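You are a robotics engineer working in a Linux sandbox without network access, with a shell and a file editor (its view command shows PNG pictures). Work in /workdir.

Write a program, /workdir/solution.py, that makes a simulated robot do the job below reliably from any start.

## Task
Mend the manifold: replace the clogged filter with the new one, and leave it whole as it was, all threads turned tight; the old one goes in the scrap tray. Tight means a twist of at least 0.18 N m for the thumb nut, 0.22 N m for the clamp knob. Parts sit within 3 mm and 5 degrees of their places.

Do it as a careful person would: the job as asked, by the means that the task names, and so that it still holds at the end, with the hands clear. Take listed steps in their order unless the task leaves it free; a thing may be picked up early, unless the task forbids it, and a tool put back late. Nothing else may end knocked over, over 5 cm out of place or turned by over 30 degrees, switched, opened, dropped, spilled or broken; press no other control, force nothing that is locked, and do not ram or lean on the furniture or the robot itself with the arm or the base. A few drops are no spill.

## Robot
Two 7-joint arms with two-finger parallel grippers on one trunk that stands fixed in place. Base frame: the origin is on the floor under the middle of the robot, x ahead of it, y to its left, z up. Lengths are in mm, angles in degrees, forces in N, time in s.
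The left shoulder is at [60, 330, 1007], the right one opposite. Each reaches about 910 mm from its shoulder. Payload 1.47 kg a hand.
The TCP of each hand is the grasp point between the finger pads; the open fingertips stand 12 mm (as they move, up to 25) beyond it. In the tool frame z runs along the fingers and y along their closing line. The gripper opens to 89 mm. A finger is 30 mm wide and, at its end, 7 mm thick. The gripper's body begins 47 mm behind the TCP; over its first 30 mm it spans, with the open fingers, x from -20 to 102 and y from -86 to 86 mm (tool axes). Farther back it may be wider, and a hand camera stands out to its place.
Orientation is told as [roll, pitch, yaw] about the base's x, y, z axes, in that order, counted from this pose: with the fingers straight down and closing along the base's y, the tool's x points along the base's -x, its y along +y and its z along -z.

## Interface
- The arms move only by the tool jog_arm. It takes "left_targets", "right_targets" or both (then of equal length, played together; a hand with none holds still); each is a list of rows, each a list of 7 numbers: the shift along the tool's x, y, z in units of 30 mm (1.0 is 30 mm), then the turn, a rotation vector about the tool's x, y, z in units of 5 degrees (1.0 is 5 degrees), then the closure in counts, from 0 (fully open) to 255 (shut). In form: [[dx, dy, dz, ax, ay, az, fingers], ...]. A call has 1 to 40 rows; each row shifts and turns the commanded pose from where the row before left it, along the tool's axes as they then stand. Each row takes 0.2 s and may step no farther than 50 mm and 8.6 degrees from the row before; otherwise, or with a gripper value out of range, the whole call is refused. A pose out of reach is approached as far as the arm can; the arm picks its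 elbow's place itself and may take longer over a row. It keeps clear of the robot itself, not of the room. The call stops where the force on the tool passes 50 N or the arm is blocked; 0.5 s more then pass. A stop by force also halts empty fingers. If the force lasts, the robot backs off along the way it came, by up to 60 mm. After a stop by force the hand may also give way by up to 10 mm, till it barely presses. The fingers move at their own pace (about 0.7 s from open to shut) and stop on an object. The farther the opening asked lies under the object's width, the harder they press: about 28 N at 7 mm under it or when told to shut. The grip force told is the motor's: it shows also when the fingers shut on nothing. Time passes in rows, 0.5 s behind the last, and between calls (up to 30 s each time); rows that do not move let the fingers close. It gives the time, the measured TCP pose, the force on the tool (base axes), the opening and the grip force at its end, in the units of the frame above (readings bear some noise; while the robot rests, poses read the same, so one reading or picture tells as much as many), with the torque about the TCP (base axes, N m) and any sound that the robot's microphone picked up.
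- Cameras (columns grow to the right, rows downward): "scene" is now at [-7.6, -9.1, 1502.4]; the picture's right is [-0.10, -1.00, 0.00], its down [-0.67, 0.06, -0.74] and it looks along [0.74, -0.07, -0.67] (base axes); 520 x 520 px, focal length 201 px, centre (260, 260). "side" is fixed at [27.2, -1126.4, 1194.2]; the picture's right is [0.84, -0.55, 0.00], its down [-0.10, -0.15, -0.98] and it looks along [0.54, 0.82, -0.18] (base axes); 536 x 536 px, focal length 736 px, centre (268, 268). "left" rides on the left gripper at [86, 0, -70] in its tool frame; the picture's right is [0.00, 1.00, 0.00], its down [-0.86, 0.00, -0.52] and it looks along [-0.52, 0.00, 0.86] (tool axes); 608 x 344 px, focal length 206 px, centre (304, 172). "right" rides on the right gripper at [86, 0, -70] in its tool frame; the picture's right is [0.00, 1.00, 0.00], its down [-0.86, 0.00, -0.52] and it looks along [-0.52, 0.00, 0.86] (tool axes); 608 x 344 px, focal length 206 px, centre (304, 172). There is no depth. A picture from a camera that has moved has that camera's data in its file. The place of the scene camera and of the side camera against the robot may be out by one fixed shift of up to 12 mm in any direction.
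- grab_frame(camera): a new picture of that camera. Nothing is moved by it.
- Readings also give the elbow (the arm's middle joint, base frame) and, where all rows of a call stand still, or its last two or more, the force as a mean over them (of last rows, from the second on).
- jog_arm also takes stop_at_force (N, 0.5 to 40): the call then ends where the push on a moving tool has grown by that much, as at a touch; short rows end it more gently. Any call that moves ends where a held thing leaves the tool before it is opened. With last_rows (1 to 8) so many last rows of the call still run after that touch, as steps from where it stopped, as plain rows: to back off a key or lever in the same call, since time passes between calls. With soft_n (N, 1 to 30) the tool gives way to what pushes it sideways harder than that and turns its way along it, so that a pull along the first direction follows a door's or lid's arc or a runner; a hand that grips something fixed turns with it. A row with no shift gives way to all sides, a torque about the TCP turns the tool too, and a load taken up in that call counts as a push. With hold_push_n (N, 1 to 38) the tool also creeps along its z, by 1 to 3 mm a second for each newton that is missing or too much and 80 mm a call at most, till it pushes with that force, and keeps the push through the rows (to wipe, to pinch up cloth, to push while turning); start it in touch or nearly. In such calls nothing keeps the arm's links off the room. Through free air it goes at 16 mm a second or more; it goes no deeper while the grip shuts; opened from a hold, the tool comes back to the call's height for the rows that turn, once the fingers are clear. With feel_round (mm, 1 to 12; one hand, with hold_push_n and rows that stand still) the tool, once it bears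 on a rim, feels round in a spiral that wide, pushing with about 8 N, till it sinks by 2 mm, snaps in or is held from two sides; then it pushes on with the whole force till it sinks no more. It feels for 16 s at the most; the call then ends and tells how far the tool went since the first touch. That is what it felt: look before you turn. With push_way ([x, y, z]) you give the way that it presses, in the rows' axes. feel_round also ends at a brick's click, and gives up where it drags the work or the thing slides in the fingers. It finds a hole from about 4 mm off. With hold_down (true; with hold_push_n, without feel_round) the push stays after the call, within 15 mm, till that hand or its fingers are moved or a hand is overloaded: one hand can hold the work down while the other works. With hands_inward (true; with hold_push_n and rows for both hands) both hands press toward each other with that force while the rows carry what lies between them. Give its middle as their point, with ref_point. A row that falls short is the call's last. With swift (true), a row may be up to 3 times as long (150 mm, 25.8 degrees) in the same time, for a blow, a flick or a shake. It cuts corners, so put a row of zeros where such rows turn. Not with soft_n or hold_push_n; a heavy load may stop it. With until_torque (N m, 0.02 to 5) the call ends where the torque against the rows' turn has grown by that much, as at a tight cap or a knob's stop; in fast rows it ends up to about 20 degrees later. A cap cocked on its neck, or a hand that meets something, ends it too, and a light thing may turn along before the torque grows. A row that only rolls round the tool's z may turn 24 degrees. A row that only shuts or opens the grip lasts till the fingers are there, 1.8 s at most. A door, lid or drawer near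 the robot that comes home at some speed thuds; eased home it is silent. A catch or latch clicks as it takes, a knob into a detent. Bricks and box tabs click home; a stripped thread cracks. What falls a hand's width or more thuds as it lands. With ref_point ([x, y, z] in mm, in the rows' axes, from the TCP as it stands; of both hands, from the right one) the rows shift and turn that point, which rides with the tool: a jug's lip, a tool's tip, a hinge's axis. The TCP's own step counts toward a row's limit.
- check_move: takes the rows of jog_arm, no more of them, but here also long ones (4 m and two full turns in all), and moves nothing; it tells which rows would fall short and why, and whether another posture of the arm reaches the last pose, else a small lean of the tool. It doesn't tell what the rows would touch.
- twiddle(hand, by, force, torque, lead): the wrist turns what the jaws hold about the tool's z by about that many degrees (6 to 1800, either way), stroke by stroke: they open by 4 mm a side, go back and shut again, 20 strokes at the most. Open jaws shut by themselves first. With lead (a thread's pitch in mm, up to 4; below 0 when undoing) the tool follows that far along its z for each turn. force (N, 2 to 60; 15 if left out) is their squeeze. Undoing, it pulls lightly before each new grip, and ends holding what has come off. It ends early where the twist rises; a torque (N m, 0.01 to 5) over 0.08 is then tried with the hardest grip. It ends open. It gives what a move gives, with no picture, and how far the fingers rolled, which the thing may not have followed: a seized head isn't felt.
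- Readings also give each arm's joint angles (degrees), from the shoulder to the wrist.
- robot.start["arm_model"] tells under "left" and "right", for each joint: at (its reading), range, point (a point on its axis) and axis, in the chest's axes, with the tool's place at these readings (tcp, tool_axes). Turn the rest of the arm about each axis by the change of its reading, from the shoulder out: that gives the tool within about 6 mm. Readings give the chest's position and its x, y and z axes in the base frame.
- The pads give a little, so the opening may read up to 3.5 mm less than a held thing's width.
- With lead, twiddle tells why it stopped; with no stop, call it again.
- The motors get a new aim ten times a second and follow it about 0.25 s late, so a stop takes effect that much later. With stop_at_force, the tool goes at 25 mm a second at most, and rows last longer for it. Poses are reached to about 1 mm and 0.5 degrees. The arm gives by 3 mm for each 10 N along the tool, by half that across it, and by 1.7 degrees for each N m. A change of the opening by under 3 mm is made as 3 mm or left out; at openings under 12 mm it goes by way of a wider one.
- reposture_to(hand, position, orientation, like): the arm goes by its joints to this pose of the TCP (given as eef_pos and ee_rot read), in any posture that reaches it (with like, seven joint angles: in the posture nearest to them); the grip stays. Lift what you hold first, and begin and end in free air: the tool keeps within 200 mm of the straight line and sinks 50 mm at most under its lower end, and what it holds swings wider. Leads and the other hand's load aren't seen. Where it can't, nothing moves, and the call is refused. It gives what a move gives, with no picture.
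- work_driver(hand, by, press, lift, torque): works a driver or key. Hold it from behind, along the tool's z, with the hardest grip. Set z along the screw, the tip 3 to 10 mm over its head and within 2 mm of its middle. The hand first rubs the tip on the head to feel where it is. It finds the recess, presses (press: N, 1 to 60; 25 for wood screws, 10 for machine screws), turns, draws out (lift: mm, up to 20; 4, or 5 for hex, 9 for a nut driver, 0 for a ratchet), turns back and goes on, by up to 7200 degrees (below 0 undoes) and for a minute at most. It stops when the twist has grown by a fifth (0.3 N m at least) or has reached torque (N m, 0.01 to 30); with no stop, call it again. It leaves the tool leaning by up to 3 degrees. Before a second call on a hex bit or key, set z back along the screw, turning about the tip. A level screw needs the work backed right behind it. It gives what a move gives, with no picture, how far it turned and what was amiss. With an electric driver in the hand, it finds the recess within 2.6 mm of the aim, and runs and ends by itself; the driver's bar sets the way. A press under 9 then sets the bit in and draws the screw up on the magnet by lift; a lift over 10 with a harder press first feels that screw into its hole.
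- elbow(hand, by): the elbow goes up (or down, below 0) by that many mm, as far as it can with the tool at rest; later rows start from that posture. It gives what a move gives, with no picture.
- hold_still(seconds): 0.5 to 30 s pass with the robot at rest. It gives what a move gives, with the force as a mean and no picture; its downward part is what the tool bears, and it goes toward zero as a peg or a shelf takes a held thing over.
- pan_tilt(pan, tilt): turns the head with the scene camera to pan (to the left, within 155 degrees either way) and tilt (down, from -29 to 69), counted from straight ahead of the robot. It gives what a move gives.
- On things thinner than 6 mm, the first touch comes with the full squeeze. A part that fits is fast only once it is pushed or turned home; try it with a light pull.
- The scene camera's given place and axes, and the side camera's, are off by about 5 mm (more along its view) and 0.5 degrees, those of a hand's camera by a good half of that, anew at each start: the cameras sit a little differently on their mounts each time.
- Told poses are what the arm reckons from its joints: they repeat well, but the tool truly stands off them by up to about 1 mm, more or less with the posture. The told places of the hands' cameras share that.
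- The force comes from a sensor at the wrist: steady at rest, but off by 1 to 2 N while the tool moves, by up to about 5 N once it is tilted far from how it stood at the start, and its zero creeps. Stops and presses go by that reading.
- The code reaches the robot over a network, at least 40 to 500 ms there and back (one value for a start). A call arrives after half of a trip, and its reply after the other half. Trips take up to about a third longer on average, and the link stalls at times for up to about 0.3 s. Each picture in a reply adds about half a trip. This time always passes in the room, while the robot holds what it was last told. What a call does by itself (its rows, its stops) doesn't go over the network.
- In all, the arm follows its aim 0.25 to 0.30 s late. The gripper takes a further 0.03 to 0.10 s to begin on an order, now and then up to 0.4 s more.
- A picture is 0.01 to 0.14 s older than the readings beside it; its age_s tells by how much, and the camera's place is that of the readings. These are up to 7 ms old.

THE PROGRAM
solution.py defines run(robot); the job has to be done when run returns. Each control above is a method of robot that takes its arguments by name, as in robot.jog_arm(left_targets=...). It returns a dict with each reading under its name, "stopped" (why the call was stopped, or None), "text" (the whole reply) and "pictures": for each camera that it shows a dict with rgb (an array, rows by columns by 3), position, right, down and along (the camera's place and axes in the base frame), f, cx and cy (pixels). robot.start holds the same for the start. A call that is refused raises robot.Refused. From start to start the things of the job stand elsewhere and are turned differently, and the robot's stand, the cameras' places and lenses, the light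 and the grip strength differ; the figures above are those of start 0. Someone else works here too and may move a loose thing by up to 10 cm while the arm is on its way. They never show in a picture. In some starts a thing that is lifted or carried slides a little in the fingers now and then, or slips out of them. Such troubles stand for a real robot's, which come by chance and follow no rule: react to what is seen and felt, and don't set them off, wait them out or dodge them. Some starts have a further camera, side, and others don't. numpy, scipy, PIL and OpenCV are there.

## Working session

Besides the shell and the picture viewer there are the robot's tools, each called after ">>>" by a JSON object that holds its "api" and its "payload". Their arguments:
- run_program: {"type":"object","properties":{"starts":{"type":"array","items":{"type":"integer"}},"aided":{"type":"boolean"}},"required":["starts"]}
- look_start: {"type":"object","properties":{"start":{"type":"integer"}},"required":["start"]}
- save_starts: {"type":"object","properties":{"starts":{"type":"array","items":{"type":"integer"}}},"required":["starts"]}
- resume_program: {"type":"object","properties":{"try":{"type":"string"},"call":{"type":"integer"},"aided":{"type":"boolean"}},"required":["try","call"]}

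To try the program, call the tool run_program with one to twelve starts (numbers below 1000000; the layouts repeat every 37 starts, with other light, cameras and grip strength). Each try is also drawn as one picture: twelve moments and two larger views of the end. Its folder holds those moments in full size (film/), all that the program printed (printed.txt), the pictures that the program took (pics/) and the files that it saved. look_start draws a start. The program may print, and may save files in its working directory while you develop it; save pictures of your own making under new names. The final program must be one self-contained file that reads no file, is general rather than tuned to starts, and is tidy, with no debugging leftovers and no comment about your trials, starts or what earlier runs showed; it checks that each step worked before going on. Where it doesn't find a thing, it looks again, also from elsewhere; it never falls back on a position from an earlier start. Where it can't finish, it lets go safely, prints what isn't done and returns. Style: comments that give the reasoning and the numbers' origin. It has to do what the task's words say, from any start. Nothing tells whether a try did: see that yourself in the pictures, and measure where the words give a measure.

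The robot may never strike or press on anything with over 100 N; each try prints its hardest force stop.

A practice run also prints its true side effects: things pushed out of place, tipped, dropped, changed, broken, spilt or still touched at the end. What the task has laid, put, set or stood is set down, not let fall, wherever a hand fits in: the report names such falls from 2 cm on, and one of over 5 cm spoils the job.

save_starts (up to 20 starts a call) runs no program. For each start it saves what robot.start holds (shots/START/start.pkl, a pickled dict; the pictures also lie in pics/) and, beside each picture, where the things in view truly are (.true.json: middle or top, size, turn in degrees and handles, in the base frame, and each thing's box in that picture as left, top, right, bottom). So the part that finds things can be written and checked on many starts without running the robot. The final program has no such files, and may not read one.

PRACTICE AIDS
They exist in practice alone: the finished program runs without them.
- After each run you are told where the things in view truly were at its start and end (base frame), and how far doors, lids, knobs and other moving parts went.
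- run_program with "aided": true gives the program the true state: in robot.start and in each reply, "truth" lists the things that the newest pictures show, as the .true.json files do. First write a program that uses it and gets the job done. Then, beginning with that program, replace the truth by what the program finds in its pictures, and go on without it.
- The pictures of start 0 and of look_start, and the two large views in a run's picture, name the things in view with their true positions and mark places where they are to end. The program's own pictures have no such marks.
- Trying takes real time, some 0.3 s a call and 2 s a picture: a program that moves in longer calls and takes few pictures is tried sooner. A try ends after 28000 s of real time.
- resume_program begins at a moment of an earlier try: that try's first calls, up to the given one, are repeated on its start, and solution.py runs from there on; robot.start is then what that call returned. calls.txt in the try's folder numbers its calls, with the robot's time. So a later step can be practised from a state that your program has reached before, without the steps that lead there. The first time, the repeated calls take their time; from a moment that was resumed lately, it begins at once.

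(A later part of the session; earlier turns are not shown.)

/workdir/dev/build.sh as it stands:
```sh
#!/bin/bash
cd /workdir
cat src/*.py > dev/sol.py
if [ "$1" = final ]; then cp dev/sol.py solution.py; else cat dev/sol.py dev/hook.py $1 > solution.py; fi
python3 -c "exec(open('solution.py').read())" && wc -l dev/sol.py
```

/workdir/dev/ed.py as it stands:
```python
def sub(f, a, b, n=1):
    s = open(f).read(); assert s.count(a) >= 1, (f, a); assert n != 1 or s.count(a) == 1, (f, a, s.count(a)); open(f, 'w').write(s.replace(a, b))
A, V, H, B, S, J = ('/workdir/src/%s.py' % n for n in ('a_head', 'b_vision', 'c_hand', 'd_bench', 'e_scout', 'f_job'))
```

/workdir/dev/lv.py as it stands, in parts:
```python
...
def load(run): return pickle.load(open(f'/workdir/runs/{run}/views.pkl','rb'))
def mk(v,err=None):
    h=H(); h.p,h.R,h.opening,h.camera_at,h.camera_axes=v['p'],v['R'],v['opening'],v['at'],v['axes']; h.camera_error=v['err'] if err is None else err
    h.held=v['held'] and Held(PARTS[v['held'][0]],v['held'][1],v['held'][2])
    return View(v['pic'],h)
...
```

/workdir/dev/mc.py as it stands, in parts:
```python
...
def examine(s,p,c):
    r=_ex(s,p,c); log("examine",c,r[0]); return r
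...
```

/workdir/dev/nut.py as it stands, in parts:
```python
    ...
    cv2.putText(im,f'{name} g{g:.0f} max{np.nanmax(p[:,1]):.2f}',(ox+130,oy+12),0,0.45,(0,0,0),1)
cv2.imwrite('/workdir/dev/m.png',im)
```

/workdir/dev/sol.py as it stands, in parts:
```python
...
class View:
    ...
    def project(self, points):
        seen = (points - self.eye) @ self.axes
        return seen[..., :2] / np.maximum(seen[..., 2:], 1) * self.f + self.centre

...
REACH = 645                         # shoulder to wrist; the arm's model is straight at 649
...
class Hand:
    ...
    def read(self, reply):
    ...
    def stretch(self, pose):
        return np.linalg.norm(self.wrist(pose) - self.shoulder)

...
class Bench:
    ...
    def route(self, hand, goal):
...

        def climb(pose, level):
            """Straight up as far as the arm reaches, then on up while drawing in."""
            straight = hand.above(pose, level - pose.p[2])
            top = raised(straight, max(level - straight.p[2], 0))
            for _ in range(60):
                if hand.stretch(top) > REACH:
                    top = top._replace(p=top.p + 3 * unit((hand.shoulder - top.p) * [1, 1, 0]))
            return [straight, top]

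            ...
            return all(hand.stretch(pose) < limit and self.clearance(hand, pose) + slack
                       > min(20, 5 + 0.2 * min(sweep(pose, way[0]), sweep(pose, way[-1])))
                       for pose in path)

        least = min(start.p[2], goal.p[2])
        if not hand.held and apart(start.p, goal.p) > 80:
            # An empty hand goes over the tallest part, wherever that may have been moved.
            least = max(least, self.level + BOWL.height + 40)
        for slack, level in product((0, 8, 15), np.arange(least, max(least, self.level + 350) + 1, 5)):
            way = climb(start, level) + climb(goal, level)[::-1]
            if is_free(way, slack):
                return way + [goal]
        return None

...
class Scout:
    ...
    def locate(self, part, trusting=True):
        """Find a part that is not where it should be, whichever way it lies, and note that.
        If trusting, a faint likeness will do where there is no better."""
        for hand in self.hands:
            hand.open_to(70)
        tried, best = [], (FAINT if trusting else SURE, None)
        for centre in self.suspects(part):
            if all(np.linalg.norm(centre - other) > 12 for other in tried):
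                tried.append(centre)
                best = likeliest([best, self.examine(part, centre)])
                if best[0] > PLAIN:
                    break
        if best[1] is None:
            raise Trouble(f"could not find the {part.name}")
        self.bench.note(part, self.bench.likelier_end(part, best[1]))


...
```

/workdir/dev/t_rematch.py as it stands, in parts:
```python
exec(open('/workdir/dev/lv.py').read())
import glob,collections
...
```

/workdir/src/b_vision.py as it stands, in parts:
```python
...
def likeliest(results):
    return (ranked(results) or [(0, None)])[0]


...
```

```bash
cd /workdir && cat /tmp/mc_a.txt /tmp/mc_b.txt | grep -c ok; grep -hv " ok " /tmp/mc_a.txt /tmp/mc_b.txt; cat /tmp/mc_a.txt /tmp/mc_b.txt | awk '{if($14>0) m++; if($17>3||$19<5||$12>0) print} END{print m,"with mishaps"}'; pkill -f mc.py; python3 - <<'E'
exec(open('/workdir/dev/ed.py').read())
sub(B, '''        def climb(pose, level):
            """Straight up as far as the arm reaches, then on up while drawing in."""''','''        def climb(pose, level, spare):
            """Straight up as far as the arm reaches, then on up while drawing in."""''')
sub(B, "if hand.stretch(top) > REACH:", "if hand.stretch(top) > REACH - spare:")
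sub(B, '''        for slack, level in product((0, 8, 15), np.arange(least, max(least, self.level + 350) + 1, 5)):
            way = climb(start, level) + climb(goal, level)[::-1]
''','''        levels = np.arange(least, max(least, self.level + 350) + 1, 5)
        # A leaning hand that turns on its way may need up to 80 mm of reach to spare for that.
        for spare, slack, level in product((0, 40, 80), (0, 8, 15), levels):
            way = climb(start, level, spare) + climb(goal, level, spare)[::-1]
''')
sub(S, '''                tried.append(centre)
                best = likeliest([best, self.examine(part, centre)])
''','''                likeness, place = self.examine(part, centre)
                if place:
                    tried.append(centre)
                    best = likeliest([best, (likeness, place)])
''')
E
dev/build.sh; grep -n "def likeliest" -A3 src/b_vision.py; sed -n 176,229p src/b_vision.py; for s in 1009 1511; do python3 dev/mc.py $s 1 .3 .3; done
(python3 dev/mc.py 1000 500 .3 .3 > /tmp/mc_a.txt 2>&1 & python3 dev/mc.py 1500 500 .3 .3 > /tmp/mc_b.txt 2>&1 & sleep 480; cat /tmp/mc_a.txt /tmp/mc_b.txt | grep -c ok; grep -hv " ok " /tmp/mc_a.txt /tmp/mc_b.txt)
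```

```text
115
1009 FAIL fell 4 moved 2 took 17 missed 1 clash 0 mishap 3 20s slow 1.0 room 17 ['>> Stopped: could not find the clamp knob.']
1511 FAIL fell 4 moved 1 took 10 missed 0 clash 0 mishap 2 10s slow 0.0 room 20 ['>> Stopped: could not find the clogged filter.']
1550 FAIL fell 1 moved 2 took 1 missed 1 clash 0 mishap 0 1s slow 0.0 room 21 ['>> Stopped: the clamp knob is out of reach.']
1001 ok fell 9 moved 6 took 26 missed 1 clash 1 mishap 0 14s slow 0.2 room 15 
1519 ok fell 4 moved 2 took 16 missed 0 clash 1 mishap 0 9s slow 0.1 room 17 
1532 ok fell 7 moved 8 took 22 missed 0 clash 1 mishap 0 12s slow 0.3 room 16 
5 with mishaps
1634 dev/sol.py
160:def likeliest(results):
161-    return (ranked(results) or [(0, None)])[0]
162-
163-
def fit(views, part, centre, span, level):
    """Find how a part lies, any way round, within span of centre; gives (likeness, place).
    The first view gives its direction, and a second one, if there is one, its distance."""
    first = views[0]

    def settle(centre, axis, span, depth):
        ray = unit(centre - first.eye)
        side = unit(np.cross(ray, first.axes[:, 1]))
        across = np.array([side, np.cross(ray, side)])
        likeness, place = match(first, part, centred(part, centre, axis), span, across)
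        for view in views[1:]:
            other, place = match(view, part, place, depth, unit(middle(part, place) - first.eye)[None])
            likeness = np.sqrt(likeness * other)
        return likeness, place

    def refine(guess):
        result = settle(middle(part, guess), guess.axis, 8, 8)
        for step in (12, 12, 6, 6, 3):
            centre, axis = middle(part, result[1]), result[1].axis
            frame = Rotation.align_vectors([axis], [UP])[0]
            axes = [axis] + [frame.apply(leaning(step, toward)) for toward in range(0, 360, 60)]
            result = likeliest(settle(centre, axis, 2, 3) for axis in axes)
        return result

    def lay(axis):
        """The best place on the bench for a part that points this way, by all views at once."""
        place = laid_on(level, part, centred(part, centre, axis))
        shifts = lattice(LEVEL, span, 1.5 / first.scale(centre))
        likeness = np.prod([Shape(view, part, place).likeness(shifts) for view in views], 0)
        return likeness.max(), Place(place.foot + shifts[likeness.argmax()], axis)

    # Try all directions, 15 to 25 degrees apart, and more finely those in which it rests on
    # the bench. Refine the best of each kind with either end on top.
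    ends = (1,) if is_ring(part) else (1, -1)
    axes = [leaning(tilt, toward) for tilt, count in ((0, 1), (25, 10), (52, 19), (90, 24))
            for toward in np.arange(count) * 360 / count]
    guesses = [likeliest(settle(centre, end * axis, span, 45) for axis in axes for end in ends)[1],
               likeliest(lay(leaning(tilt, toward)) for tilt in part.rests
                         for toward in range(0, 360, 8 if tilt % 180 else 360))[1]]
    guesses += [turned_over(part, guess) for guess in guesses if not is_ring(part)]
    likeness, place = likeliest(refine(guess) for guess in guesses)

    # Tilt and distance are seen poorly, so a way of resting on a level surface, and then one
    # on the bench at this level, is preferred if it fits nearly as well.
    axis = -place.axis if is_ring(part) and place.axis[2] < 0 else place.axis
    toward = np.degrees(np.arctan2(axis[1], axis[0]))
    axis = max((leaning(tilt, toward) for tilt in part.rests), key=lambda rest: rest @ axis)
    resting = settle(middle(part, place), axis, 3, 3)
    ray = middle(part, resting[1]) - first.eye
    foot = resting[1].foot + ray / ray[2] * (level - lowest(part, resting[1]))
    matches = [match(view, part, Place(foot, axis), 2) for view in views]
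    on_bench = np.prod([m[0] for m in matches]) ** (1 / len(views)), matches[0][1]
    return next(result for result in (on_bench, resting, (likeness, place)) if result[0] > likeness - 0.08)

1009 ok fell 4 moved 3 took 19 missed 1 clash 0 mishap 0 18s slow 0.8 room 17 
1511 ok fell 5 moved 1 took 18 missed 0 clash 0 mishap 0 10s slow 0.0 room 20 
112
1550 FAIL fell 1 moved 2 took 1 missed 1 clash 0 mishap 0 1s slow 0.0 room 21 ['>> Stopped: the clamp knob is out of reach.']
```

```bash
cd /workdir && grep -h "clash [1-9]" /tmp/mc_a.txt /tmp/mc_b.txt; for s in $(grep -h "clash [1-9]" /tmp/mc_a.txt /tmp/mc_b.txt | cut -d' ' -f1 | head -4); do python3 dev/mc.py $s 1 .3 .3 -v | cut -c1-130 | grep -B9 -A1 CLASH; echo; done
```

```text
1001 ok fell 9 moved 6 took 26 missed 1 clash 1 mishap 0 14s slow 0.2 room 15 
1519 ok fell 4 moved 2 took 16 missed 0 clash 1 mishap 0 8s slow 0.1 room 17 
1532 ok fell 7 moved 8 took 22 missed 0 clash 1 mishap 0 10s slow 0.2 room 16 
examine [770.9, -454.6, 743.1] 0.85
MOVED end disc [803.8, -495.1, 740.1]
examine [803.8, -495.1, 743.1] 0.85
took right end disc [803.8, -495.1, 743.1] lean 20 upright at 20.0
FELL end disc [754.3, -582.1, 743.1] [0.0, 0.0, 1.0]
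>> Note: the end disc slipped from the fingers.
examine [708.5, -613.9, 743.1] 0.0
examine [754.3, -582.1, 743.1] 0.85
took right end disc [754.3, -582.1, 743.1] lean 10 upright at 10.0
CLASH end disc [679.6, -649.8, 743.1]
put right end disc [679.6, -649.8, 743.1] lean 10

>> Note: the end disc slipped from the fingers.
examine [682.8, -263.4, 743.1] 0.0
examine [632.6, -304.9, 756.1] 0.85
took right end disc [632.6, -304.9, 756.1] lean 20 upright at -70.0
FELL end disc [638.5, -615.9, 743.1] [0.0, 0.0, 1.0]
>> Note: the end disc slipped from the fingers.
examine [659.6, -649.8, 743.1] 0.0
examine [638.5, -615.9, 743.1] 0.85
took right end disc [638.5, -615.9, 743.1] lean 0 upright at 0.0
CLASH end disc [649.6, -649.8, 743.1]
put right end disc [649.6, -649.8, 743.1] lean 0

took left fiber washer [594.7, -116.0, 741.9] lean 0 upright at 0.0
put left fiber washer [580.2, -139.9, 741.9] lean 0
BRING filter bowl
took left filter bowl [640.2, 0.1, 830.9] lean 0 upright at 0.0
FELL filter bowl [706.0, 146.0, 786.9] [-0.0, -0.0, -1.0]
>> Note: the filter bowl slipped from the fingers.
examine [628.0, 79.5, 786.9] 0.0
examine [706.0, 146.0, 786.9] 0.85
took left filter bowl [706.0, 146.0, 786.9] lean -20 upright at 160.0
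CLASH filter bowl [580.2, 400.1, 771.2]
put left filter bowl [580.2, 400.1, 771.2] lean 62
```

```bash
cd /workdir && dev/build.sh
```

```text
1634 dev/sol.py
```

>>> {"api": "run_program", "payload": {"starts": [1046,1048,1049,1050,1051,1052,1053,1054,1055,1056,1057,1083]}}

```text
start 1046: the program ran to its end; ended at 720 s after 304 calls; force stops 0; side effects: none; picture: runs/083_start1046/film.png
truly, at the start (base frame, mm): bowl seal middle [690.0, -50.0, 782.0], turned -90.0 degrees; new filter middle [772.0, -372.0, 770.0], turned -169.0 degrees; filter bowl middle [690.0, -50.0, 831.0], turned -90.0 degrees; fiber washer middle [690.0, -50.0, 880.0], turned -90.0 degrees; clamp knob middle [690.0, -50.0, 894.0], turned -90.0 degrees; scrap top [734.0, 286.0, 744.0], turned -116.0 degrees
truly, at the end (base frame, mm): bowl seal middle [690.0, -50.0, 782.0], turned -90.0 degrees; new filter middle [772.0, -372.0, 770.0], turned -169.0 degrees; filter bowl middle [809.0, 202.0, 765.0], turned -81.0 degrees; fiber washer middle [731.0, -200.0, 742.0], turned -87.0 degrees; clamp knob middle [641.0, -200.0, 752.0], turned 169.0 degrees; clogged filter middle [690.0, -50.0, 818.0], turned -90.0 degrees; scrap top [726.0, 290.0, 744.0], turned -119.0 degrees; scrap tray middle [726.0, 290.0, 755.0], turned -119.0 degrees
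Note: the filter bowl slipped from the fingers.
Note: the filter bowl slipped from the fingers.
Stopped: could not handle the filter bowl.
Not done: take off the filter bowl; take off the thumb nut; take off the end disc; put the clogged filter in the scrap tray; fit the new filter; fit the end disc; fit the thumb nut; fit the filter bowl; fit the fiber washer; fit the clamp knob.
t 719.4 calls 304 views 53 cpu 113

start 1048: the program ran to its end; ended at 1524 s after 812 calls; force stops 0; side effects: none; picture: runs/083_start1048/film.png
truly, at the start (base frame, mm): bowl seal middle [690.0, -50.0, 782.0], turned -90.0 degrees; new filter middle [770.0, -395.0, 770.0], turned -107.0 degrees; filter bowl middle [690.0, -50.0, 831.0], turned -90.0 degrees; fiber washer middle [690.0, -50.0, 880.0], turned -90.0 degrees; clamp knob middle [690.0, -50.0, 894.0], turned -90.0 degrees; scrap top [680.0, 163.0, 744.0], turned -121.0 degrees
truly, at the end (base frame, mm): bowl seal middle [690.0, -50.0, 782.0], turned -90.0 degrees; new filter middle [691.0, -50.0, 818.0], turned -51.0 degrees; filter bowl middle [690.0, -50.0, 831.0], turned -34.0 degrees; fiber washer middle [690.0, -50.0, 880.0], turned -75.0 degrees; clamp knob middle [690.0, -50.0, 894.0], turned -84.0 degrees; clogged filter middle [680.0, 163.0, 774.0], turned -87.0 degrees; scrap top [680.0, 163.0, 744.0], turned -121.0 degrees; scrap tray middle [680.0, 163.0, 755.0], turned -121.0 degrees
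Note: the end disc slipped from the fingers.
Note: the filter bowl slipped from the fingers.
t 1523.5 calls 812 views 114 cpu 50

start 1049: the program ran to its end; ended at 986 s after 570 calls; force stops 0; side effects: none; picture: runs/083_start1049/film.png
truly, at the start (base frame, mm): bowl seal middle [640.0, 50.0, 782.0], turned -90.0 degrees; new filter middle [672.0, -106.0, 770.0], turned -147.0 degrees; filter bowl middle [640.0, 50.0, 831.0], turned -90.0 degrees; fiber washer middle [640.0, 50.0, 880.0], turned -90.0 degrees; clamp knob middle [640.0, 50.0, 894.0], turned -90.0 degrees; scrap top [653.0, 340.0, 744.0], turned -61.0 degrees
truly, at the end (base frame, mm): bowl seal middle [640.0, 50.0, 782.0], turned -90.0 degrees; new filter middle [639.0, 51.0, 818.0], turned -137.0 degrees; filter bowl middle [641.0, 50.0, 831.0], turned -134.0 degrees; fiber washer middle [640.0, 50.0, 880.0], turned -91.0 degrees; clamp knob middle [640.0, 50.0, 894.0], turned -84.0 degrees; clogged filter middle [657.0, 342.0, 774.0], turned -93.0 degrees; scrap top [653.0, 340.0, 744.0], turned -61.0 degrees; scrap tray middle [653.0, 340.0, 755.0], turned -61.0 degrees
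t 986.3 calls 570 views 77 cpu 22

start 1050: the program ran to its end; ended at 1047 s after 578 calls; force stops 0; side effects: none; picture: runs/083_start1050/film.png
truly, at the start (base frame, mm): bowl seal middle [640.0, 50.0, 782.0], turned -90.0 degrees; new filter middle [575.0, -94.0, 770.0], turned 122.0 degrees; filter bowl middle [640.0, 50.0, 831.0], turned -90.0 degrees; clamp knob middle [640.0, 50.0, 894.0], turned -90.0 degrees; scrap top [798.0, 374.0, 744.0], turned -71.0 degrees
truly, at the end (base frame, mm): bowl seal middle [640.0, 50.0, 782.0], turned -90.0 degrees; new filter middle [640.0, 49.0, 818.0], turned 137.0 degrees; filter bowl middle [640.0, 50.0, 831.0], turned -120.0 degrees; fiber washer middle [640.0, 50.0, 880.0], turned -104.0 degrees; clamp knob middle [640.0, 50.0, 894.0], turned -92.0 degrees; clogged filter middle [801.0, 375.0, 774.0], turned -91.0 degrees; scrap top [798.0, 374.0, 744.0], turned -71.0 degrees
t 1046.8 calls 578 views 77 cpu 23

start 1051: the program ran to its end; ended at 1085 s after 581 calls; force stops 0; side effects: none; picture: runs/083_start1051/film.png
truly, at the start (base frame, mm): bowl seal middle [640.0, 0.0, 782.0], turned -90.0 degrees; new filter middle [703.0, -281.0, 770.0], turned 79.0 degrees; filter bowl middle [640.0, 0.0, 831.0], turned -90.0 degrees; fiber washer middle [640.0, 0.0, 880.0], turned -90.0 degrees; clamp knob middle [640.0, 0.0, 894.0], turned -90.0 degrees; scrap top [662.0, 263.0, 744.0], turned -71.0 degrees
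truly, at the end (base frame, mm): bowl seal middle [640.0, 0.0, 782.0], turned -90.0 degrees; new filter middle [641.0, 0.0, 818.0], turned 97.0 degrees; filter bowl middle [640.0, 0.0, 831.0], turned -125.0 degrees; fiber washer middle [640.0, 0.0, 880.0], turned -75.0 degrees; clamp knob middle [640.0, 0.0, 894.0], turned -136.0 degrees; clogged filter middle [664.0, 265.0, 774.0], turned -96.0 degrees; scrap top [662.0, 263.0, 744.0], turned -71.0 degrees; scrap tray middle [662.0, 263.0, 755.0], turned -71.0 degrees
t 1085.4 calls 581 views 84 cpu 25

start 1052: the program ran to its end; ended at 1015 s after 528 calls; force stops 0; side effects: none; picture: runs/083_start1052/film.png
truly, at the start (base frame, mm): bowl seal middle [640.0, -100.0, 782.0], turned -90.0 degrees; new filter middle [743.0, -312.0, 770.0], turned -57.0 degrees; filter bowl middle [640.0, -100.0, 831.0], turned -90.0 degrees; fiber washer middle [640.0, -100.0, 880.0], turned -90.0 degrees; clamp knob middle [640.0, -100.0, 894.0], turned -90.0 degrees; scrap top [675.0, 145.0, 744.0], turned -99.0 degrees
truly, at the end (base frame, mm): bowl seal middle [640.0, -100.0, 782.0], turned -90.0 degrees; new filter middle [640.0, -100.0, 818.0], turned -37.0 degrees; filter bowl middle [640.0, -100.0, 831.0], turned -57.0 degrees; fiber washer middle [640.0, -100.0, 880.0], turned -75.0 degrees; thumb nut middle [640.0, -100.0, 859.0], turned -46.0 degrees; clamp knob middle [640.0, -100.0, 894.0], turned -72.0 degrees; clogged filter middle [671.0, 145.0, 774.0], turned -88.0 degrees; scrap top [675.0, 145.0, 744.0], turned -99.0 degrees
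t 1015.2 calls 528 views 77 cpu 22

start 1053: the program ran to its end; ended at 1618 s after 834 calls; force stops 0; side effects: none; picture: runs/083_start1053/film.png
truly, at the start (base frame, mm): bowl seal middle [690.0, 50.0, 782.0], turned -90.0 degrees; new filter middle [685.0, -110.0, 770.0], turned 48.0 degrees; filter bowl middle [690.0, 50.0, 831.0], turned -90.0 degrees; fiber washer middle [690.0, 50.0, 880.0], turned -90.0 degrees; clamp knob middle [690.0, 50.0, 894.0], turned -90.0 degrees; scrap top [726.0, 390.0, 744.0], turned -89.0 degrees
truly, at the end (base frame, mm): bowl seal middle [690.0, 50.0, 782.0], turned -90.0 degrees; new filter middle [691.0, 50.0, 818.0], turned 59.0 degrees; filter bowl middle [690.0, 50.0, 831.0], turned -95.0 degrees; fiber washer middle [690.0, 50.0, 880.0], turned 174.0 degrees; clamp knob middle [690.0, 50.0, 894.0], turned -85.0 degrees; clogged filter middle [725.0, 391.0, 774.0], turned -91.0 degrees; scrap top [726.0, 390.0, 744.0], turned -89.0 degrees; scrap tray middle [726.0, 390.0, 755.0], turned -89.0 degrees
Note: the thumb nut slipped from the fingers.
Note: there is no free way for the left hand.
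Note: the fiber washer slipped from the fingers.
t 1618.2 calls 834 views 135 cpu 83

start 1054: the program ran to its end; ended at 1195 s after 600 calls; force stops 0; side effects: none; picture: runs/083_start1054/film.png
truly, at the start (base frame, mm): bowl seal middle [640.0, -50.0, 782.0], turned -90.0 degrees; new filter middle [723.0, -433.0, 770.0], turned -27.0 degrees; filter bowl middle [640.0, -50.0, 831.0], turned -90.0 degrees; fiber washer middle [640.0, -50.0, 880.0], turned -90.0 degrees; clamp knob middle [640.0, -50.0, 894.0], turned -90.0 degrees; scrap top [717.0, 252.0, 744.0], turned -83.0 degrees
truly, at the end (base frame, mm): bowl seal middle [640.0, -50.0, 782.0], turned -90.0 degrees; new filter middle [641.0, -50.0, 818.0], turned 7.0 degrees; end disc middle [640.0, -50.0, 851.0], turned -75.0 degrees; filter bowl middle [640.0, -50.0, 831.0], turned -106.0 degrees; fiber washer middle [640.0, -50.0, 880.0], turned -76.0 degrees; thumb nut middle [640.0, -50.0, 859.0], turned -21.0 degrees; clamp knob middle [640.0, -50.0, 894.0], turned -73.0 degrees; clogged filter middle [722.0, 259.0, 774.0], turned -87.0 degrees; scrap top [717.0, 252.0, 744.0], turned -83.0 degrees; scrap tray middle [717.0, 252.0, 755.0], turned -83.0 degrees
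t 1195.0 calls 600 views 83 cpu 24

start 1055: the program ran to its end; ended at 1213 s after 608 calls; force stops 0; side effects: none; picture: runs/083_start1055/film.png
truly, at the start (base frame, mm): bowl seal middle [690.0, -150.0, 782.0], turned -90.0 degrees; new filter middle [873.0, -347.0, 770.0], turned -64.0 degrees; filter bowl middle [690.0, -150.0, 831.0], turned -90.0 degrees; fiber washer middle [690.0, -150.0, 880.0], turned -90.0 degrees; clamp knob middle [690.0, -150.0, 894.0], turned -90.0 degrees; scrap top [639.0, 157.0, 744.0], turned -106.0 degrees
truly, at the end (base frame, mm): bowl seal middle [690.0, -150.0, 782.0], turned -90.0 degrees; new filter middle [691.0, -150.0, 818.0], turned -77.0 degrees; filter bowl middle [690.0, -150.0, 831.0], turned -57.0 degrees; fiber washer middle [690.0, -150.0, 880.0], turned -128.0 degrees; clamp knob middle [690.0, -150.0, 894.0], turned -70.0 degrees; clogged filter middle [634.0, 151.0, 774.0], turned -80.0 degrees; scrap top [639.0, 157.0, 744.0], turned -106.0 degrees; scrap tray middle [639.0, 157.0, 755.0], turned -106.0 degrees
Note: the thumb nut slipped from the fingers.
Note: the filter bowl slipped from the fingers.
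Note: the filter bowl slipped from the fingers.
t 1213.1 calls 608 views 94 cpu 42

start 1056: the program ran to its end; ended at 1301 s after 619 calls; force stops 0; side effects: none; picture: runs/083_start1056/film.png
truly, at the start (base frame, mm): bowl seal middle [640.0, -150.0, 782.0], turned -90.0 degrees; new filter middle [714.0, -28.0, 770.0], turned -7.0 degrees; filter bowl middle [640.0, -150.0, 831.0], turned -90.0 degrees; fiber washer middle [640.0, -150.0, 880.0], turned -90.0 degrees; clamp knob middle [640.0, -150.0, 894.0], turned -90.0 degrees; scrap top [617.0, 214.0, 744.0], turned -67.0 degrees
truly, at the end (base frame, mm): bowl seal middle [640.0, -150.0, 782.0], turned -90.0 degrees; new filter middle [639.0, -150.0, 818.0], turned -15.0 degrees; filter bowl middle [640.0, -150.0, 831.0], turned -99.0 degrees; fiber washer middle [640.0, -150.0, 880.0], turned -75.0 degrees; clamp knob middle [640.0, -150.0, 894.0], turned -69.0 degrees; clogged filter middle [621.0, 210.0, 774.0], turned -93.0 degrees; scrap top [617.0, 214.0, 744.0], turned -67.0 degrees; scrap tray middle [617.0, 214.0, 755.0], turned -67.0 degrees
Note: the filter bowl slipped from the fingers.
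Note: there is no free way for the right hand.
t 1301.2 calls 619 views 89 cpu 45

start 1057: the program ran to its end; ended at 1057 s after 539 calls; force stops 0; side effects: none; picture: runs/083_start1057/film.png
truly, at the start (base frame, mm): bowl seal middle [640.0, -150.0, 782.0], turned -90.0 degrees; new filter middle [649.0, -503.0, 770.0], turned -178.0 degrees; filter bowl middle [640.0, -150.0, 831.0], turned -90.0 degrees; fiber washer middle [640.0, -150.0, 880.0], turned -90.0 degrees; clamp knob middle [640.0, -150.0, 894.0], turned -90.0 degrees; scrap top [637.0, 176.0, 744.0], turned -74.0 degrees; scrap tray middle [637.0, 176.0, 755.0], turned -74.0 degrees
truly, at the end (base frame, mm): bowl seal middle [640.0, -150.0, 782.0], turned -90.0 degrees; new filter middle [641.0, -150.0, 818.0], turned -146.0 degrees; filter bowl middle [640.0, -150.0, 831.0], turned -106.0 degrees; fiber washer middle [640.0, -150.0, 880.0], turned -76.0 degrees; clamp knob middle [640.0, -150.0, 894.0], turned -76.0 degrees; clogged filter middle [635.0, 176.0, 774.0], turned -94.0 degrees; scrap top [637.0, 176.0, 744.0], turned -74.0 degrees; scrap tray middle [637.0, 176.0, 755.0], turned -74.0 degrees
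t 1057.3 calls 539 views 79 cpu 22

start 1083: the program ran to its end; ended at 1447 s after 751 calls; force stops 0; side effects: none; picture: runs/083_start1083/film.png
truly, at the start (base frame, mm): bowl seal middle [690.0, -50.0, 782.0], turned -90.0 degrees; new filter middle [772.0, -372.0, 770.0], turned -169.0 degrees; filter bowl middle [690.0, -50.0, 831.0], turned -90.0 degrees; fiber washer middle [690.0, -50.0, 880.0], turned -90.0 degrees; clamp knob middle [690.0, -50.0, 894.0], turned -90.0 degrees; scrap top [734.0, 286.0, 744.0], turned -116.0 degrees
truly, at the end (base frame, mm): bowl seal middle [690.0, -50.0, 782.0], turned -90.0 degrees; new filter middle [689.0, -51.0, 818.0], turned -142.0 degrees; end disc middle [690.0, -50.0, 851.0], turned -75.0 degrees; filter bowl middle [690.0, -49.0, 831.0], turned -115.0 degrees; fiber washer middle [690.0, -50.0, 880.0], turned -76.0 degrees; thumb nut middle [690.0, -50.0, 859.0], turned -22.0 degrees; clamp knob middle [690.0, -50.0, 894.0], turned -72.0 degrees; clogged filter middle [732.0, 285.0, 774.0], turned -72.0 degrees; scrap top [734.0, 286.0, 744.0], turned -116.0 degrees; scrap tray middle [734.0, 286.0, 755.0], turned -116.0 degrees
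t 1447.2 calls 751 views 101 cpu 33
```

```bash
cd /workdir && python3 dev/verify.py 083; sed -n '182,$p' runs/083_start1046/trace.txt | grep -v "  view[0-9]* \|> check_grip\|< check_grip\|> examine" | grep "Dropped\|Mishap\|SOUND\|STOP\|< locate\|best_grasp =\|free_spot =\|< park\|grip(\|= False\|< pick\|< measure" | cut -c1-220
```

```text
083_start1046  | sounds [] locates 11 mishaps 0
083_start1048 thumb max 0.35 last 0.35 n 33 z 141.5 | clamp max 0.43 last 0.43 n 34 z 176.6 | sounds [] locates 4 mishaps 0
083_start1049 thumb max 0.38 last 0.34 n 45 z 141.0 | clamp max 0.43 last 0.43 n 34 z 176.4 | sounds [] locates 0 mishaps 0
083_start1050 thumb max 0.36 last 0.36 n 57 z 141.0 | clamp max 0.47 last 0.41 n 36 z 175.6 | sounds [] locates 0 mishaps 0
083_start1051 thumb max 0.33 last 0.33 n 31 z 141.1 | clamp max 0.50 last 0.50 n 35 z 176.8 | sounds [] locates 0 mishaps 0
083_start1052 thumb max 0.36 last 0.36 n 23 z 140.1 | clamp max 0.45 last 0.45 n 33 z 175.9 | sounds [] locates 0 mishaps 0
083_start1053 thumb max 0.35 last 0.35 n 25 z 140.9 | clamp max 0.42 last 0.42 n 34 z 176.3 | sounds ['heard: thud'] locates 6 mishaps 2
083_start1054 thumb max 0.36 last 0.35 n 62 z 140.8 | clamp max 0.43 last 0.43 n 34 z 176.3 | sounds [] locates 0 mishaps 0
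083_start1055 thumb max 0.34 last 0.34 n 28 z 140.7 | clamp max 0.42 last 0.42 n 32 z 175.6 | sounds [] locates 3 mishaps 0
083_start1056 thumb max 0.33 last 0.33 n 46 z 141.0 | clamp max 0.44 last 0.44 n 35 z 176.2 | sounds [] locates 3 mishaps 2
083_start1057 thumb max 0.35 last 0.35 n 26 z 141.3 | clamp max 0.44 last 0.44 n 38 z 175.4 | sounds [] locates 0 mishaps 0
083_start1083 thumb max 0.36 last 0.35 n 48 z 141.4 | clamp max 0.40 last 0.39 n 34 z 176.3 | sounds [] locates 1 mishaps 0
  261.2 #129  < park = True 
  276.6 #136   grip(right,filter bowl,([690.08 -50.18 784.01],[0.00 0.00 1.00])) = True err [-0.25 0.33 0.15] z 868.5 yaw -156 F [0.20 -0.50 0.80] M 0.010 w 50.9 g 27.7 J [18, 41, 7, 76, -6, 52, 3]
  283.5 #138    ! go(right,([689.05 -50.63 991.45],-156.04,10),pace=5,touch=15) Dropped the filter bowl slipped from the fingers
  283.5 #138   ! lift(right) Dropped the filter bowl slipped from the fingers
  283.5 #138  ! take_off(filter bowl,fn) Dropped the filter bowl slipped from the fingers
  374.8 #173  < locate = None loose middle [695.04 -52.57 847.25] axis [-0.21 0.11 -0.97]
  374.8 #173   < best_grasp = (left,180,40) 
  396.8 #179   grip(left,filter bowl,([704.92 -57.73 892.91],[-0.21 0.11 -0.97])) = True err [0.59 0.24 -0.29] z 879.0 yaw 149 F [0.30 0.20 0.60] M -0.030 w 49.6 g 27.4 J [18, 40, 13, 92, -29, 8, 21]
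  403.4 #182  < pick = left 
  403.4 #182   < free_spot = ([640.08 139.82 740.01],([623.10 113.82 777.69],56.87,-30.00)) 
  406.2 #183       STOP stopped in row 4 (left hand): the held thing left the tool; the commanded pose is now the measured one
  406.2 #183    ! go(left,([632.60 96.13 987.77],148.99,40),pace=35) Dropped the filter bowl slipped from the fingers
  406.2 #183   ! carry(left,([623.10 113.82 817.69],56.87,-30.00)) Dropped the filter bowl slipped from the fingers
  406.2 #183  ! park(left,fn) Dropped the filter bowl slipped from the fingers
  448.1 #198  < locate = None loose middle [809.32 201.84 765.51] axis [-0.99 -0.14 0.00]
  448.1 #198   < best_grasp = (left,195,60) 
  463.8 #201   go(left,([773.06 197.08 773.73],184.57,60),pace=3,touch=6) = False err [0.00 0.00 0.00] z 783.0 yaw 185 F [0.50 0.00 1.40] M -0.050 w 69.1 g 0.1 J [57, 83, -71, 98, -29, -32, 100]
  477.5 #209  < locate = None loose middle [809.36 200.86 765.51] axis [-0.99 -0.13 0.00]
  477.5 #209   < best_grasp = (left,195,10) 
  491.8 #212   go(left,([777.52 196.68 776.85],184.51,10),pace=3,touch=6) = False err [0.00 0.00 0.00] z 790.6 yaw 185 F [0.40 -0.60 1.80] M 0.000 w 69.1 g 0.1 J [-5, 63, 32, 58, -37, 57, 31]
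  504.1 #220  < locate = None loose middle [809.59 201.60 765.51] axis [-0.99 -0.13 0.00]
  504.1 #220   < best_grasp = (left,195,60) 
  519.3 #223   go(left,([773.31 196.99 773.73],184.57,60),pace=3,touch=6) = False err [0.00 0.00 0.00] z 782.8 yaw 184 F [0.50 0.10 1.80] M -0.030 w 69.1 g 0.0 J [8, 48, 4, 90, -139, 23, 146]
  532.8 #231  < locate = None loose middle [809.06 201.21 765.51] axis [-0.99 -0.13 0.00]
  532.8 #231   < best_grasp = (left,195,10) 
  546.4 #234   go(left,([777.22 197.03 776.85],184.54,10),pace=3,touch=6) = False err [0.00 0.00 0.00] z 790.9 yaw 185 F [0.10 0.00 1.70] M 0.000 w 69.1 g 0.6 J [-9, 65, 41, 58, -46, 60, 34]
  558.7 #242  < locate = None loose middle [809.24 201.62 765.51] axis [-0.99 -0.14 0.00]
  558.7 #242   < best_grasp = (left,195,60) 
  574.4 #245   go(left,([772.99 196.86 773.73],184.55,60),pace=3,touch=6) = False err [0.00 0.00 0.00] z 782.4 yaw 185 F [0.10 0.30 1.70] M -0.070 w 69.1 g 0.0 J [-3, 49, 18, 92, -139, 29, 136]
  587.5 #253  < locate = None loose middle [809.05 201.79 765.51] axis [-0.99 -0.14 0.00]
  587.5 #253   < best_grasp = (left,210,30) 
  601.4 #256   go(left,([775.32 196.40 776.09],199.56,30),pace=3,touch=6) = False err [0.00 0.00 0.00] z 793.4 yaw 200 F [0.00 0.00 1.70] M 0.000 w 69.1 g 0.2 J [-5, 52, 25, 80, -63, 37, 74]
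  614.5 #264  < locate = None loose middle [809.21 201.64 765.51] axis [-0.99 -0.13 0.00]
  614.5 #264   < best_grasp = (left,195,10) 
  628.8 #267   go(left,([777.37 197.38 776.85],184.57,10),pace=3,touch=6) = False err [0.00 0.00 0.00] z 790.2 yaw 185 F [0.10 -0.20 2.50] M -0.010 w 69.1 g 0.5 J [-8, 65, 38, 57, -43, 59, 33]
  641.2 #275  < locate = None loose middle [809.48 201.12 765.51] axis [-0.99 -0.13 0.00]
  641.2 #275   < best_grasp = (left,195,60) 
  656.6 #278   go(left,([773.21 196.52 773.73],184.53,60),pace=3,touch=6) = False err [0.00 0.00 0.00] z 780.8 yaw 185 F [0.30 0.30 1.60] M -0.070 w 69.1 g 0.1 J [0, 49, 13, 90, -138, 27, 139]
  670.1 #286  < locate = None loose middle [809.39 200.65 765.51] axis [-0.99 -0.13 0.00]
  670.1 #286   < best_grasp = (left,210,30) 
  683.6 #289   go(left,([775.64 195.41 776.09],199.49,30),pace=3,touch=6) = False err [0.00 0.00 0.00] z 793.3 yaw 200 F [-0.20 0.50 1.90] M -0.010 w 69.1 g 0.7 J [-8, 54, 31, 79, -67, 40, 74]
  696.4 #297  < locate = None loose middle [809.62 201.57 765.51] axis [-0.99 -0.13 0.00]
  696.4 #297   < best_grasp = (left,195,10) 
  711.0 #300   go(left,([777.78 197.31 776.85],184.57,10),pace=3,touch=6) = False err [0.00 0.00 0.00] z 787.7 yaw 185 F [-0.20 0.10 -0.40] M -0.010 w 69.1 g 0.0 J [-10, 66, 43, 57, -49, 61, 35]
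```

View /workdir/runs/083_start1046/film.png

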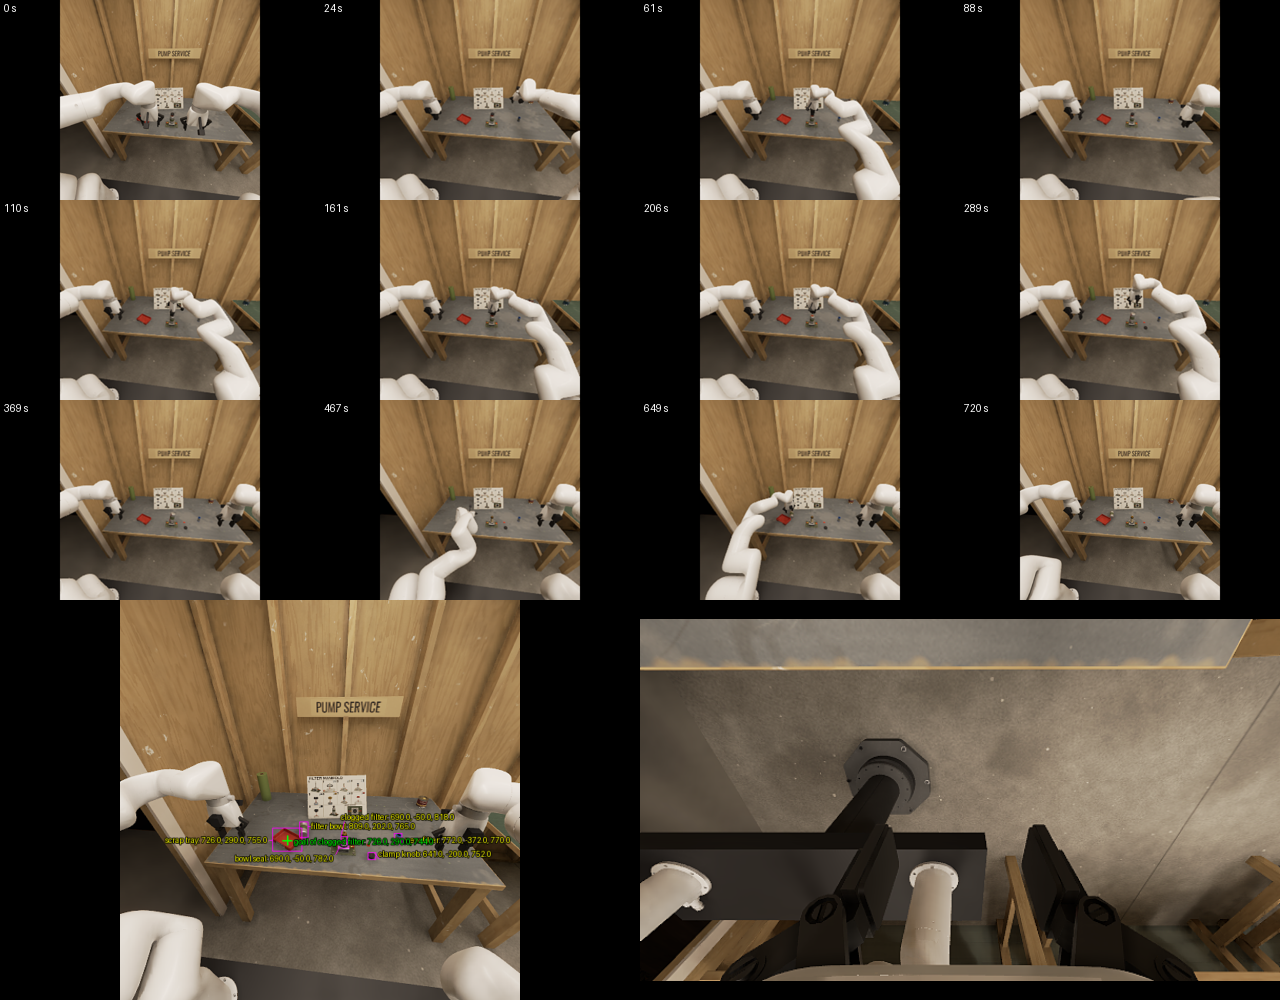

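```bash
cd /workdir && sed -n '198,290p' runs/083_start1046/trace.txt | grep -v " go(" | cut -c1-200 | head -70; cat dev/lv.py; cat dev/mv.py
```

```text
  283.5 #138   ! lift(right) Dropped the filter bowl slipped from the fingers
  283.5 #138  ! take_off(filter bowl,fn) Dropped the filter bowl slipped from the fingers
  283.5 #138  > leave(right,filter bowl,([691.50 -49.41 905.72],[0.00 0.00 1.00]))
  287.5 #140  > locate(filter bowl,trusting=True)
  290.8 #142   > examine(filter bowl,[690.08 -50.18 831.01])
  293.2 #144    view20 right
  293.2 #144      match view20 clamp knob 0.71 at [641.36 -200.74 740.01] axis [0.00 0.00 1.00] moved [0.73 0.97 0.00]
  300.4 #148    view21 right
  300.4 #148      match view21 fiber washer 0.92 at [731.04 -201.79 740.01] axis [0.00 0.00 1.00] moved [0.62 -1.59 0.00]
  300.4 #148      match view21 clamp knob 0.93 at [640.16 -201.76 740.01] axis [0.00 0.00 1.00] moved [-1.19 -1.01 0.00]
  300.4 #148      fit (view20,view21) filter bowl from [690.08 -50.18 831.01]: 0.66 middle [695.29 -47.09 851.84] axis [0.22 -0.21 0.95]
  300.4 #148      match view20 filter bowl 0.29 at [690.08 -50.18 832.20] axis [0.00 0.00 1.00] moved [0.00 0.00 -7.31]
  300.4 #148      match view21 filter bowl 0.24 at [690.08 -50.18 819.09] axis [0.00 0.00 1.00] moved [0.00 0.00 -20.43]
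  300.4 #148   < examine = (0.66,([685.10 -37.31 807.02],[0.22 -0.21 0.95])) 
  312.0 #151   view22 right
  312.0 #151     match view22 new filter 0.92 at [772.64 -375.65 740.01] axis [0.00 0.00 1.00] moved [1.11 0.98 0.00]
  312.0 #151     match view22 fiber washer 0.86 at [731.45 -201.38 740.01] axis [0.00 0.00 1.00] moved [0.41 0.41 0.00]
  312.0 #151     match view22 clamp knob 0.75 at [640.75 -201.54 740.01] axis [0.00 0.00 1.00] moved [0.59 0.22 0.00]
  312.0 #151     fit (view22) filter bowl from [684.08 -4.18 776.26]: 0.51 middle [710.04 -12.00 771.33] axis [-0.13 0.04 0.99]
  312.0 #151     fit (view22) filter bowl from [722.08 -12.18 776.26]: 0.61 middle [706.94 -11.82 775.81] axis [-0.03 0.05 1.00]
  312.0 #151     match view22 filter bowl 0.08 at [690.08 -50.18 837.37] axis [0.00 0.00 1.00] moved [0.00 0.00 -2.15]
  312.0 #151   > examine(filter bowl,[706.94 -11.82 775.81])
  329.9 #155    view23 left
  342.1 #160    view24 right
  342.1 #160      match view24 fiber washer 0.91 at [730.71 -202.29 740.01] axis [0.00 0.00 1.00] moved [-0.74 -0.90 0.00]
  342.1 #160      match view24 clamp knob 0.78 at [639.76 -202.24 740.01] axis [0.00 0.00 1.00] moved [-1.00 -0.70 0.00]
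  342.1 #160      fit (view23,view24) filter bowl from [706.94 -11.82 775.81]: 0.37 middle [700.87 -19.55 787.02] axis [0.03 -0.23 0.97]
  342.1 #160      match view23 filter bowl 0.18 at [690.08 -50.18 820.79] axis [0.00 0.00 1.00] moved [0.00 0.00 -18.72]
  342.1 #160      match view24 filter bowl 0.32 at [690.08 -50.18 782.28] axis [0.00 0.00 1.00] moved [0.00 0.00 -57.23]
  342.1 #160   < examine = (0.00,([699.47 -8.68 741.32],[0.03 -0.23 0.97])) 
  353.0 #164   view25 right
  353.0 #164     match view25 new filter 0.91 at [771.71 -374.86 740.01] axis [0.00 0.00 1.00] moved [-0.93 0.79 0.00]
  353.0 #164     match view25 clamp knob 0.81 at [640.19 -201.00 740.01] axis [0.00 0.00 1.00] moved [0.44 1.24 0.00]
  353.0 #164     fit (view25) filter bowl from [724.08 -92.18 776.26]: 0.72 middle [693.16 -55.24 779.61] axis [0.26 0.09 0.96]
  353.0 #164     match view25 filter bowl 0.31 at [690.08 -50.18 826.11] axis [0.00 0.00 1.00] moved [0.00 0.00 -13.41]
  353.0 #164   > examine(filter bowl,[693.16 -55.24 779.61])
  363.1 #168    view26 right
  374.8 #173    view27 left
  374.8 #173      match view27 fiber washer 0.89 at [731.32 -201.79 740.01] axis [0.00 0.00 1.00] moved [0.61 0.50 0.00]
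  374.8 #173      match view27 clamp knob 0.81 at [640.34 -202.14 740.01] axis [0.00 0.00 1.00] moved [0.15 -1.14 0.00]
  374.8 #173      fit (view26,view27) filter bowl from [693.16 -55.24 779.61]: 0.76 middle [695.04 -52.57 847.25] axis [-0.21 0.11 -0.97]
  374.8 #173      match view26 filter bowl 0.28 at [690.08 -50.18 782.28] axis [0.00 0.00 1.00] moved [0.00 0.00 -57.23]
  374.8 #173      match view27 filter bowl 0.36 at [690.08 -50.18 820.50] axis [0.00 0.00 1.00] moved [0.00 0.00 -19.01]
  374.8 #173   < examine = (0.76,([704.92 -57.73 892.91],[-0.21 0.11 -0.97])) 
  374.8 #173  < locate = None loose middle [695.04 -52.57 847.25] axis [-0.21 0.11 -0.97]
  374.8 #173  > pick(filter bowl,fn)
  374.8 #173   > best_grasp(filter bowl,fn)
  374.8 #173    > ways_to_take(filter bowl,([704.92 -57.73 892.91],[-0.21 0.11 -0.97]))
  374.8 #173    < ways_to_take = <generator object Job.ways_to_take at 0x7fc569f73760> 
  374.8 #173   < best_grasp = (left,180,40) 
  396.8 #179   grip(left,filter bowl,([704.92 -57.73 892.91],[-0.21 0.11 -0.97])) = True err [0.59 0.24 -0.29] z 879.0 yaw 149 F [0.30 0.20 0.60] M -0.030 w 49.6 g 27.4 J [18, 40, 13, 92, -29, 8, 21]
  396.8 #179   > lift(left)
  396.8 #180    view28 left
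  396.8 #180      match view28 filter bowl 0.00 at [711.33 -61.06 921.85] axis [-0.21 0.12 -0.97] moved [6.16 -3.56 28.97]
  403.4 #181    > check_grip(left)
  403.4 #182     view29 left
  403.4 #182       match view29 filter bowl 0.00 at [710.79 -61.73 1031.71] axis [-0.20 0.13 -0.97] moved [5.66 -3.52 26.94]
  403.4 #182    < check_grip = view29 
  403.4 #182   < lift = left 
  403.4 #182  < pick = left 
  403.4 #182  > park(left,fn)
  403.4 #182   > free_spot(left,fn)
  403.4 #182    > can_right(filter bowl,[640.08 139.82 740.01],90,56.87)
import numpy as np, cv2, pickle, time, sys
exec(open('/workdir/dev/sol.py').read())
np.set_printoptions(precision=2,suppress=True,linewidth=170)
PARTS={p.name:p for p in (KNOB,BOWL,WASHER,NUT,DISC,OLD_FILTER,NEW_FILTER)}
class H: load=Hand.load
def load(run): return pickle.load(open(f'/workdir/runs/{run}/views.pkl','rb'))
def mk(v,err=None):
    h=H(); h.p,h.R,h.opening,h.camera_at,h.camera_axes=v['p'],v['R'],v['opening'],v['at'],v['axes']; h.camera_error=v['err'] if err is None else err
    h.held=v['held'] and Held(PARTS[v['held'][0]],v['held'][1],v['held'][2])
    return View(v['pic'],h)
def true(v,name):
    for t in v['truth'] or []:
        if t['name']==name: return t
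import sys,re,glob,numpy as np
for d in sorted(glob.glob(f'/workdir/runs/{sys.argv[1]}_*')):
    try: L=open(d+'/trace.txt').read().split('\n')
    except: continue
    last={}
    for l in L:
        m=re.search(r'grip\(\w+,([a-z ]+),',l)
        if m: last.pop(m[1],None)
        m=re.search(r'#(\d+) +TRUTH ([a-z ]+) \[(.*)\] tilt (.*)',l)
        if m:
            c=np.array(eval(m[3])); o=last.get(m[2])
            if o is not None and o[0][2]<790 and c[2]<790 and abs(o[0][2]-c[2])<25 and (np.linalg.norm(c-o[0])>2.5 or o[1]!=m[4]): print(d.split('/')[-1],'#'+m[1],m[2],o,c,m[4])
            last[m[2]]=(c,m[4])
```

```bash
cd /workdir && cat > dev/vv.py <<'E'
"""vv.py run x,y,z half views... -> dev/m.png crops round a point"""
exec(open('/workdir/dev/lv.py').read())
Vs=load(sys.argv[1]); c=np.array(eval(sys.argv[2]),float); half=int(sys.argv[3]); ims=[]
for i in map(int,sys.argv[4:]):
    v=Vs[i]; u=mk(v).project(c); im=np.asarray(v['pic']['rgb'],np.uint8)
    crop=cv2.getRectSubPix(im,(2*half,2*half),(float(u[0]),float(u[1]))); crop=cv2.resize(crop,(400,400),interpolation=cv2.INTER_CUBIC); cv2.putText(crop,str(i),(5,18),0,.6,(255,255,0),2); ims.append(crop)
while len(ims)%3: ims.append(np.zeros_like(ims[0]))
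cv2.imwrite('/workdir/dev/m.png',np.vstack([np.hstack(ims[i:i+3]) for i in range(0,len(ims),3)])[...,::-1])
E
python3 dev/vv.py 083_start1046 690,-50,850 70 20 21 22 25 26 27
```

```text
(no output)
```

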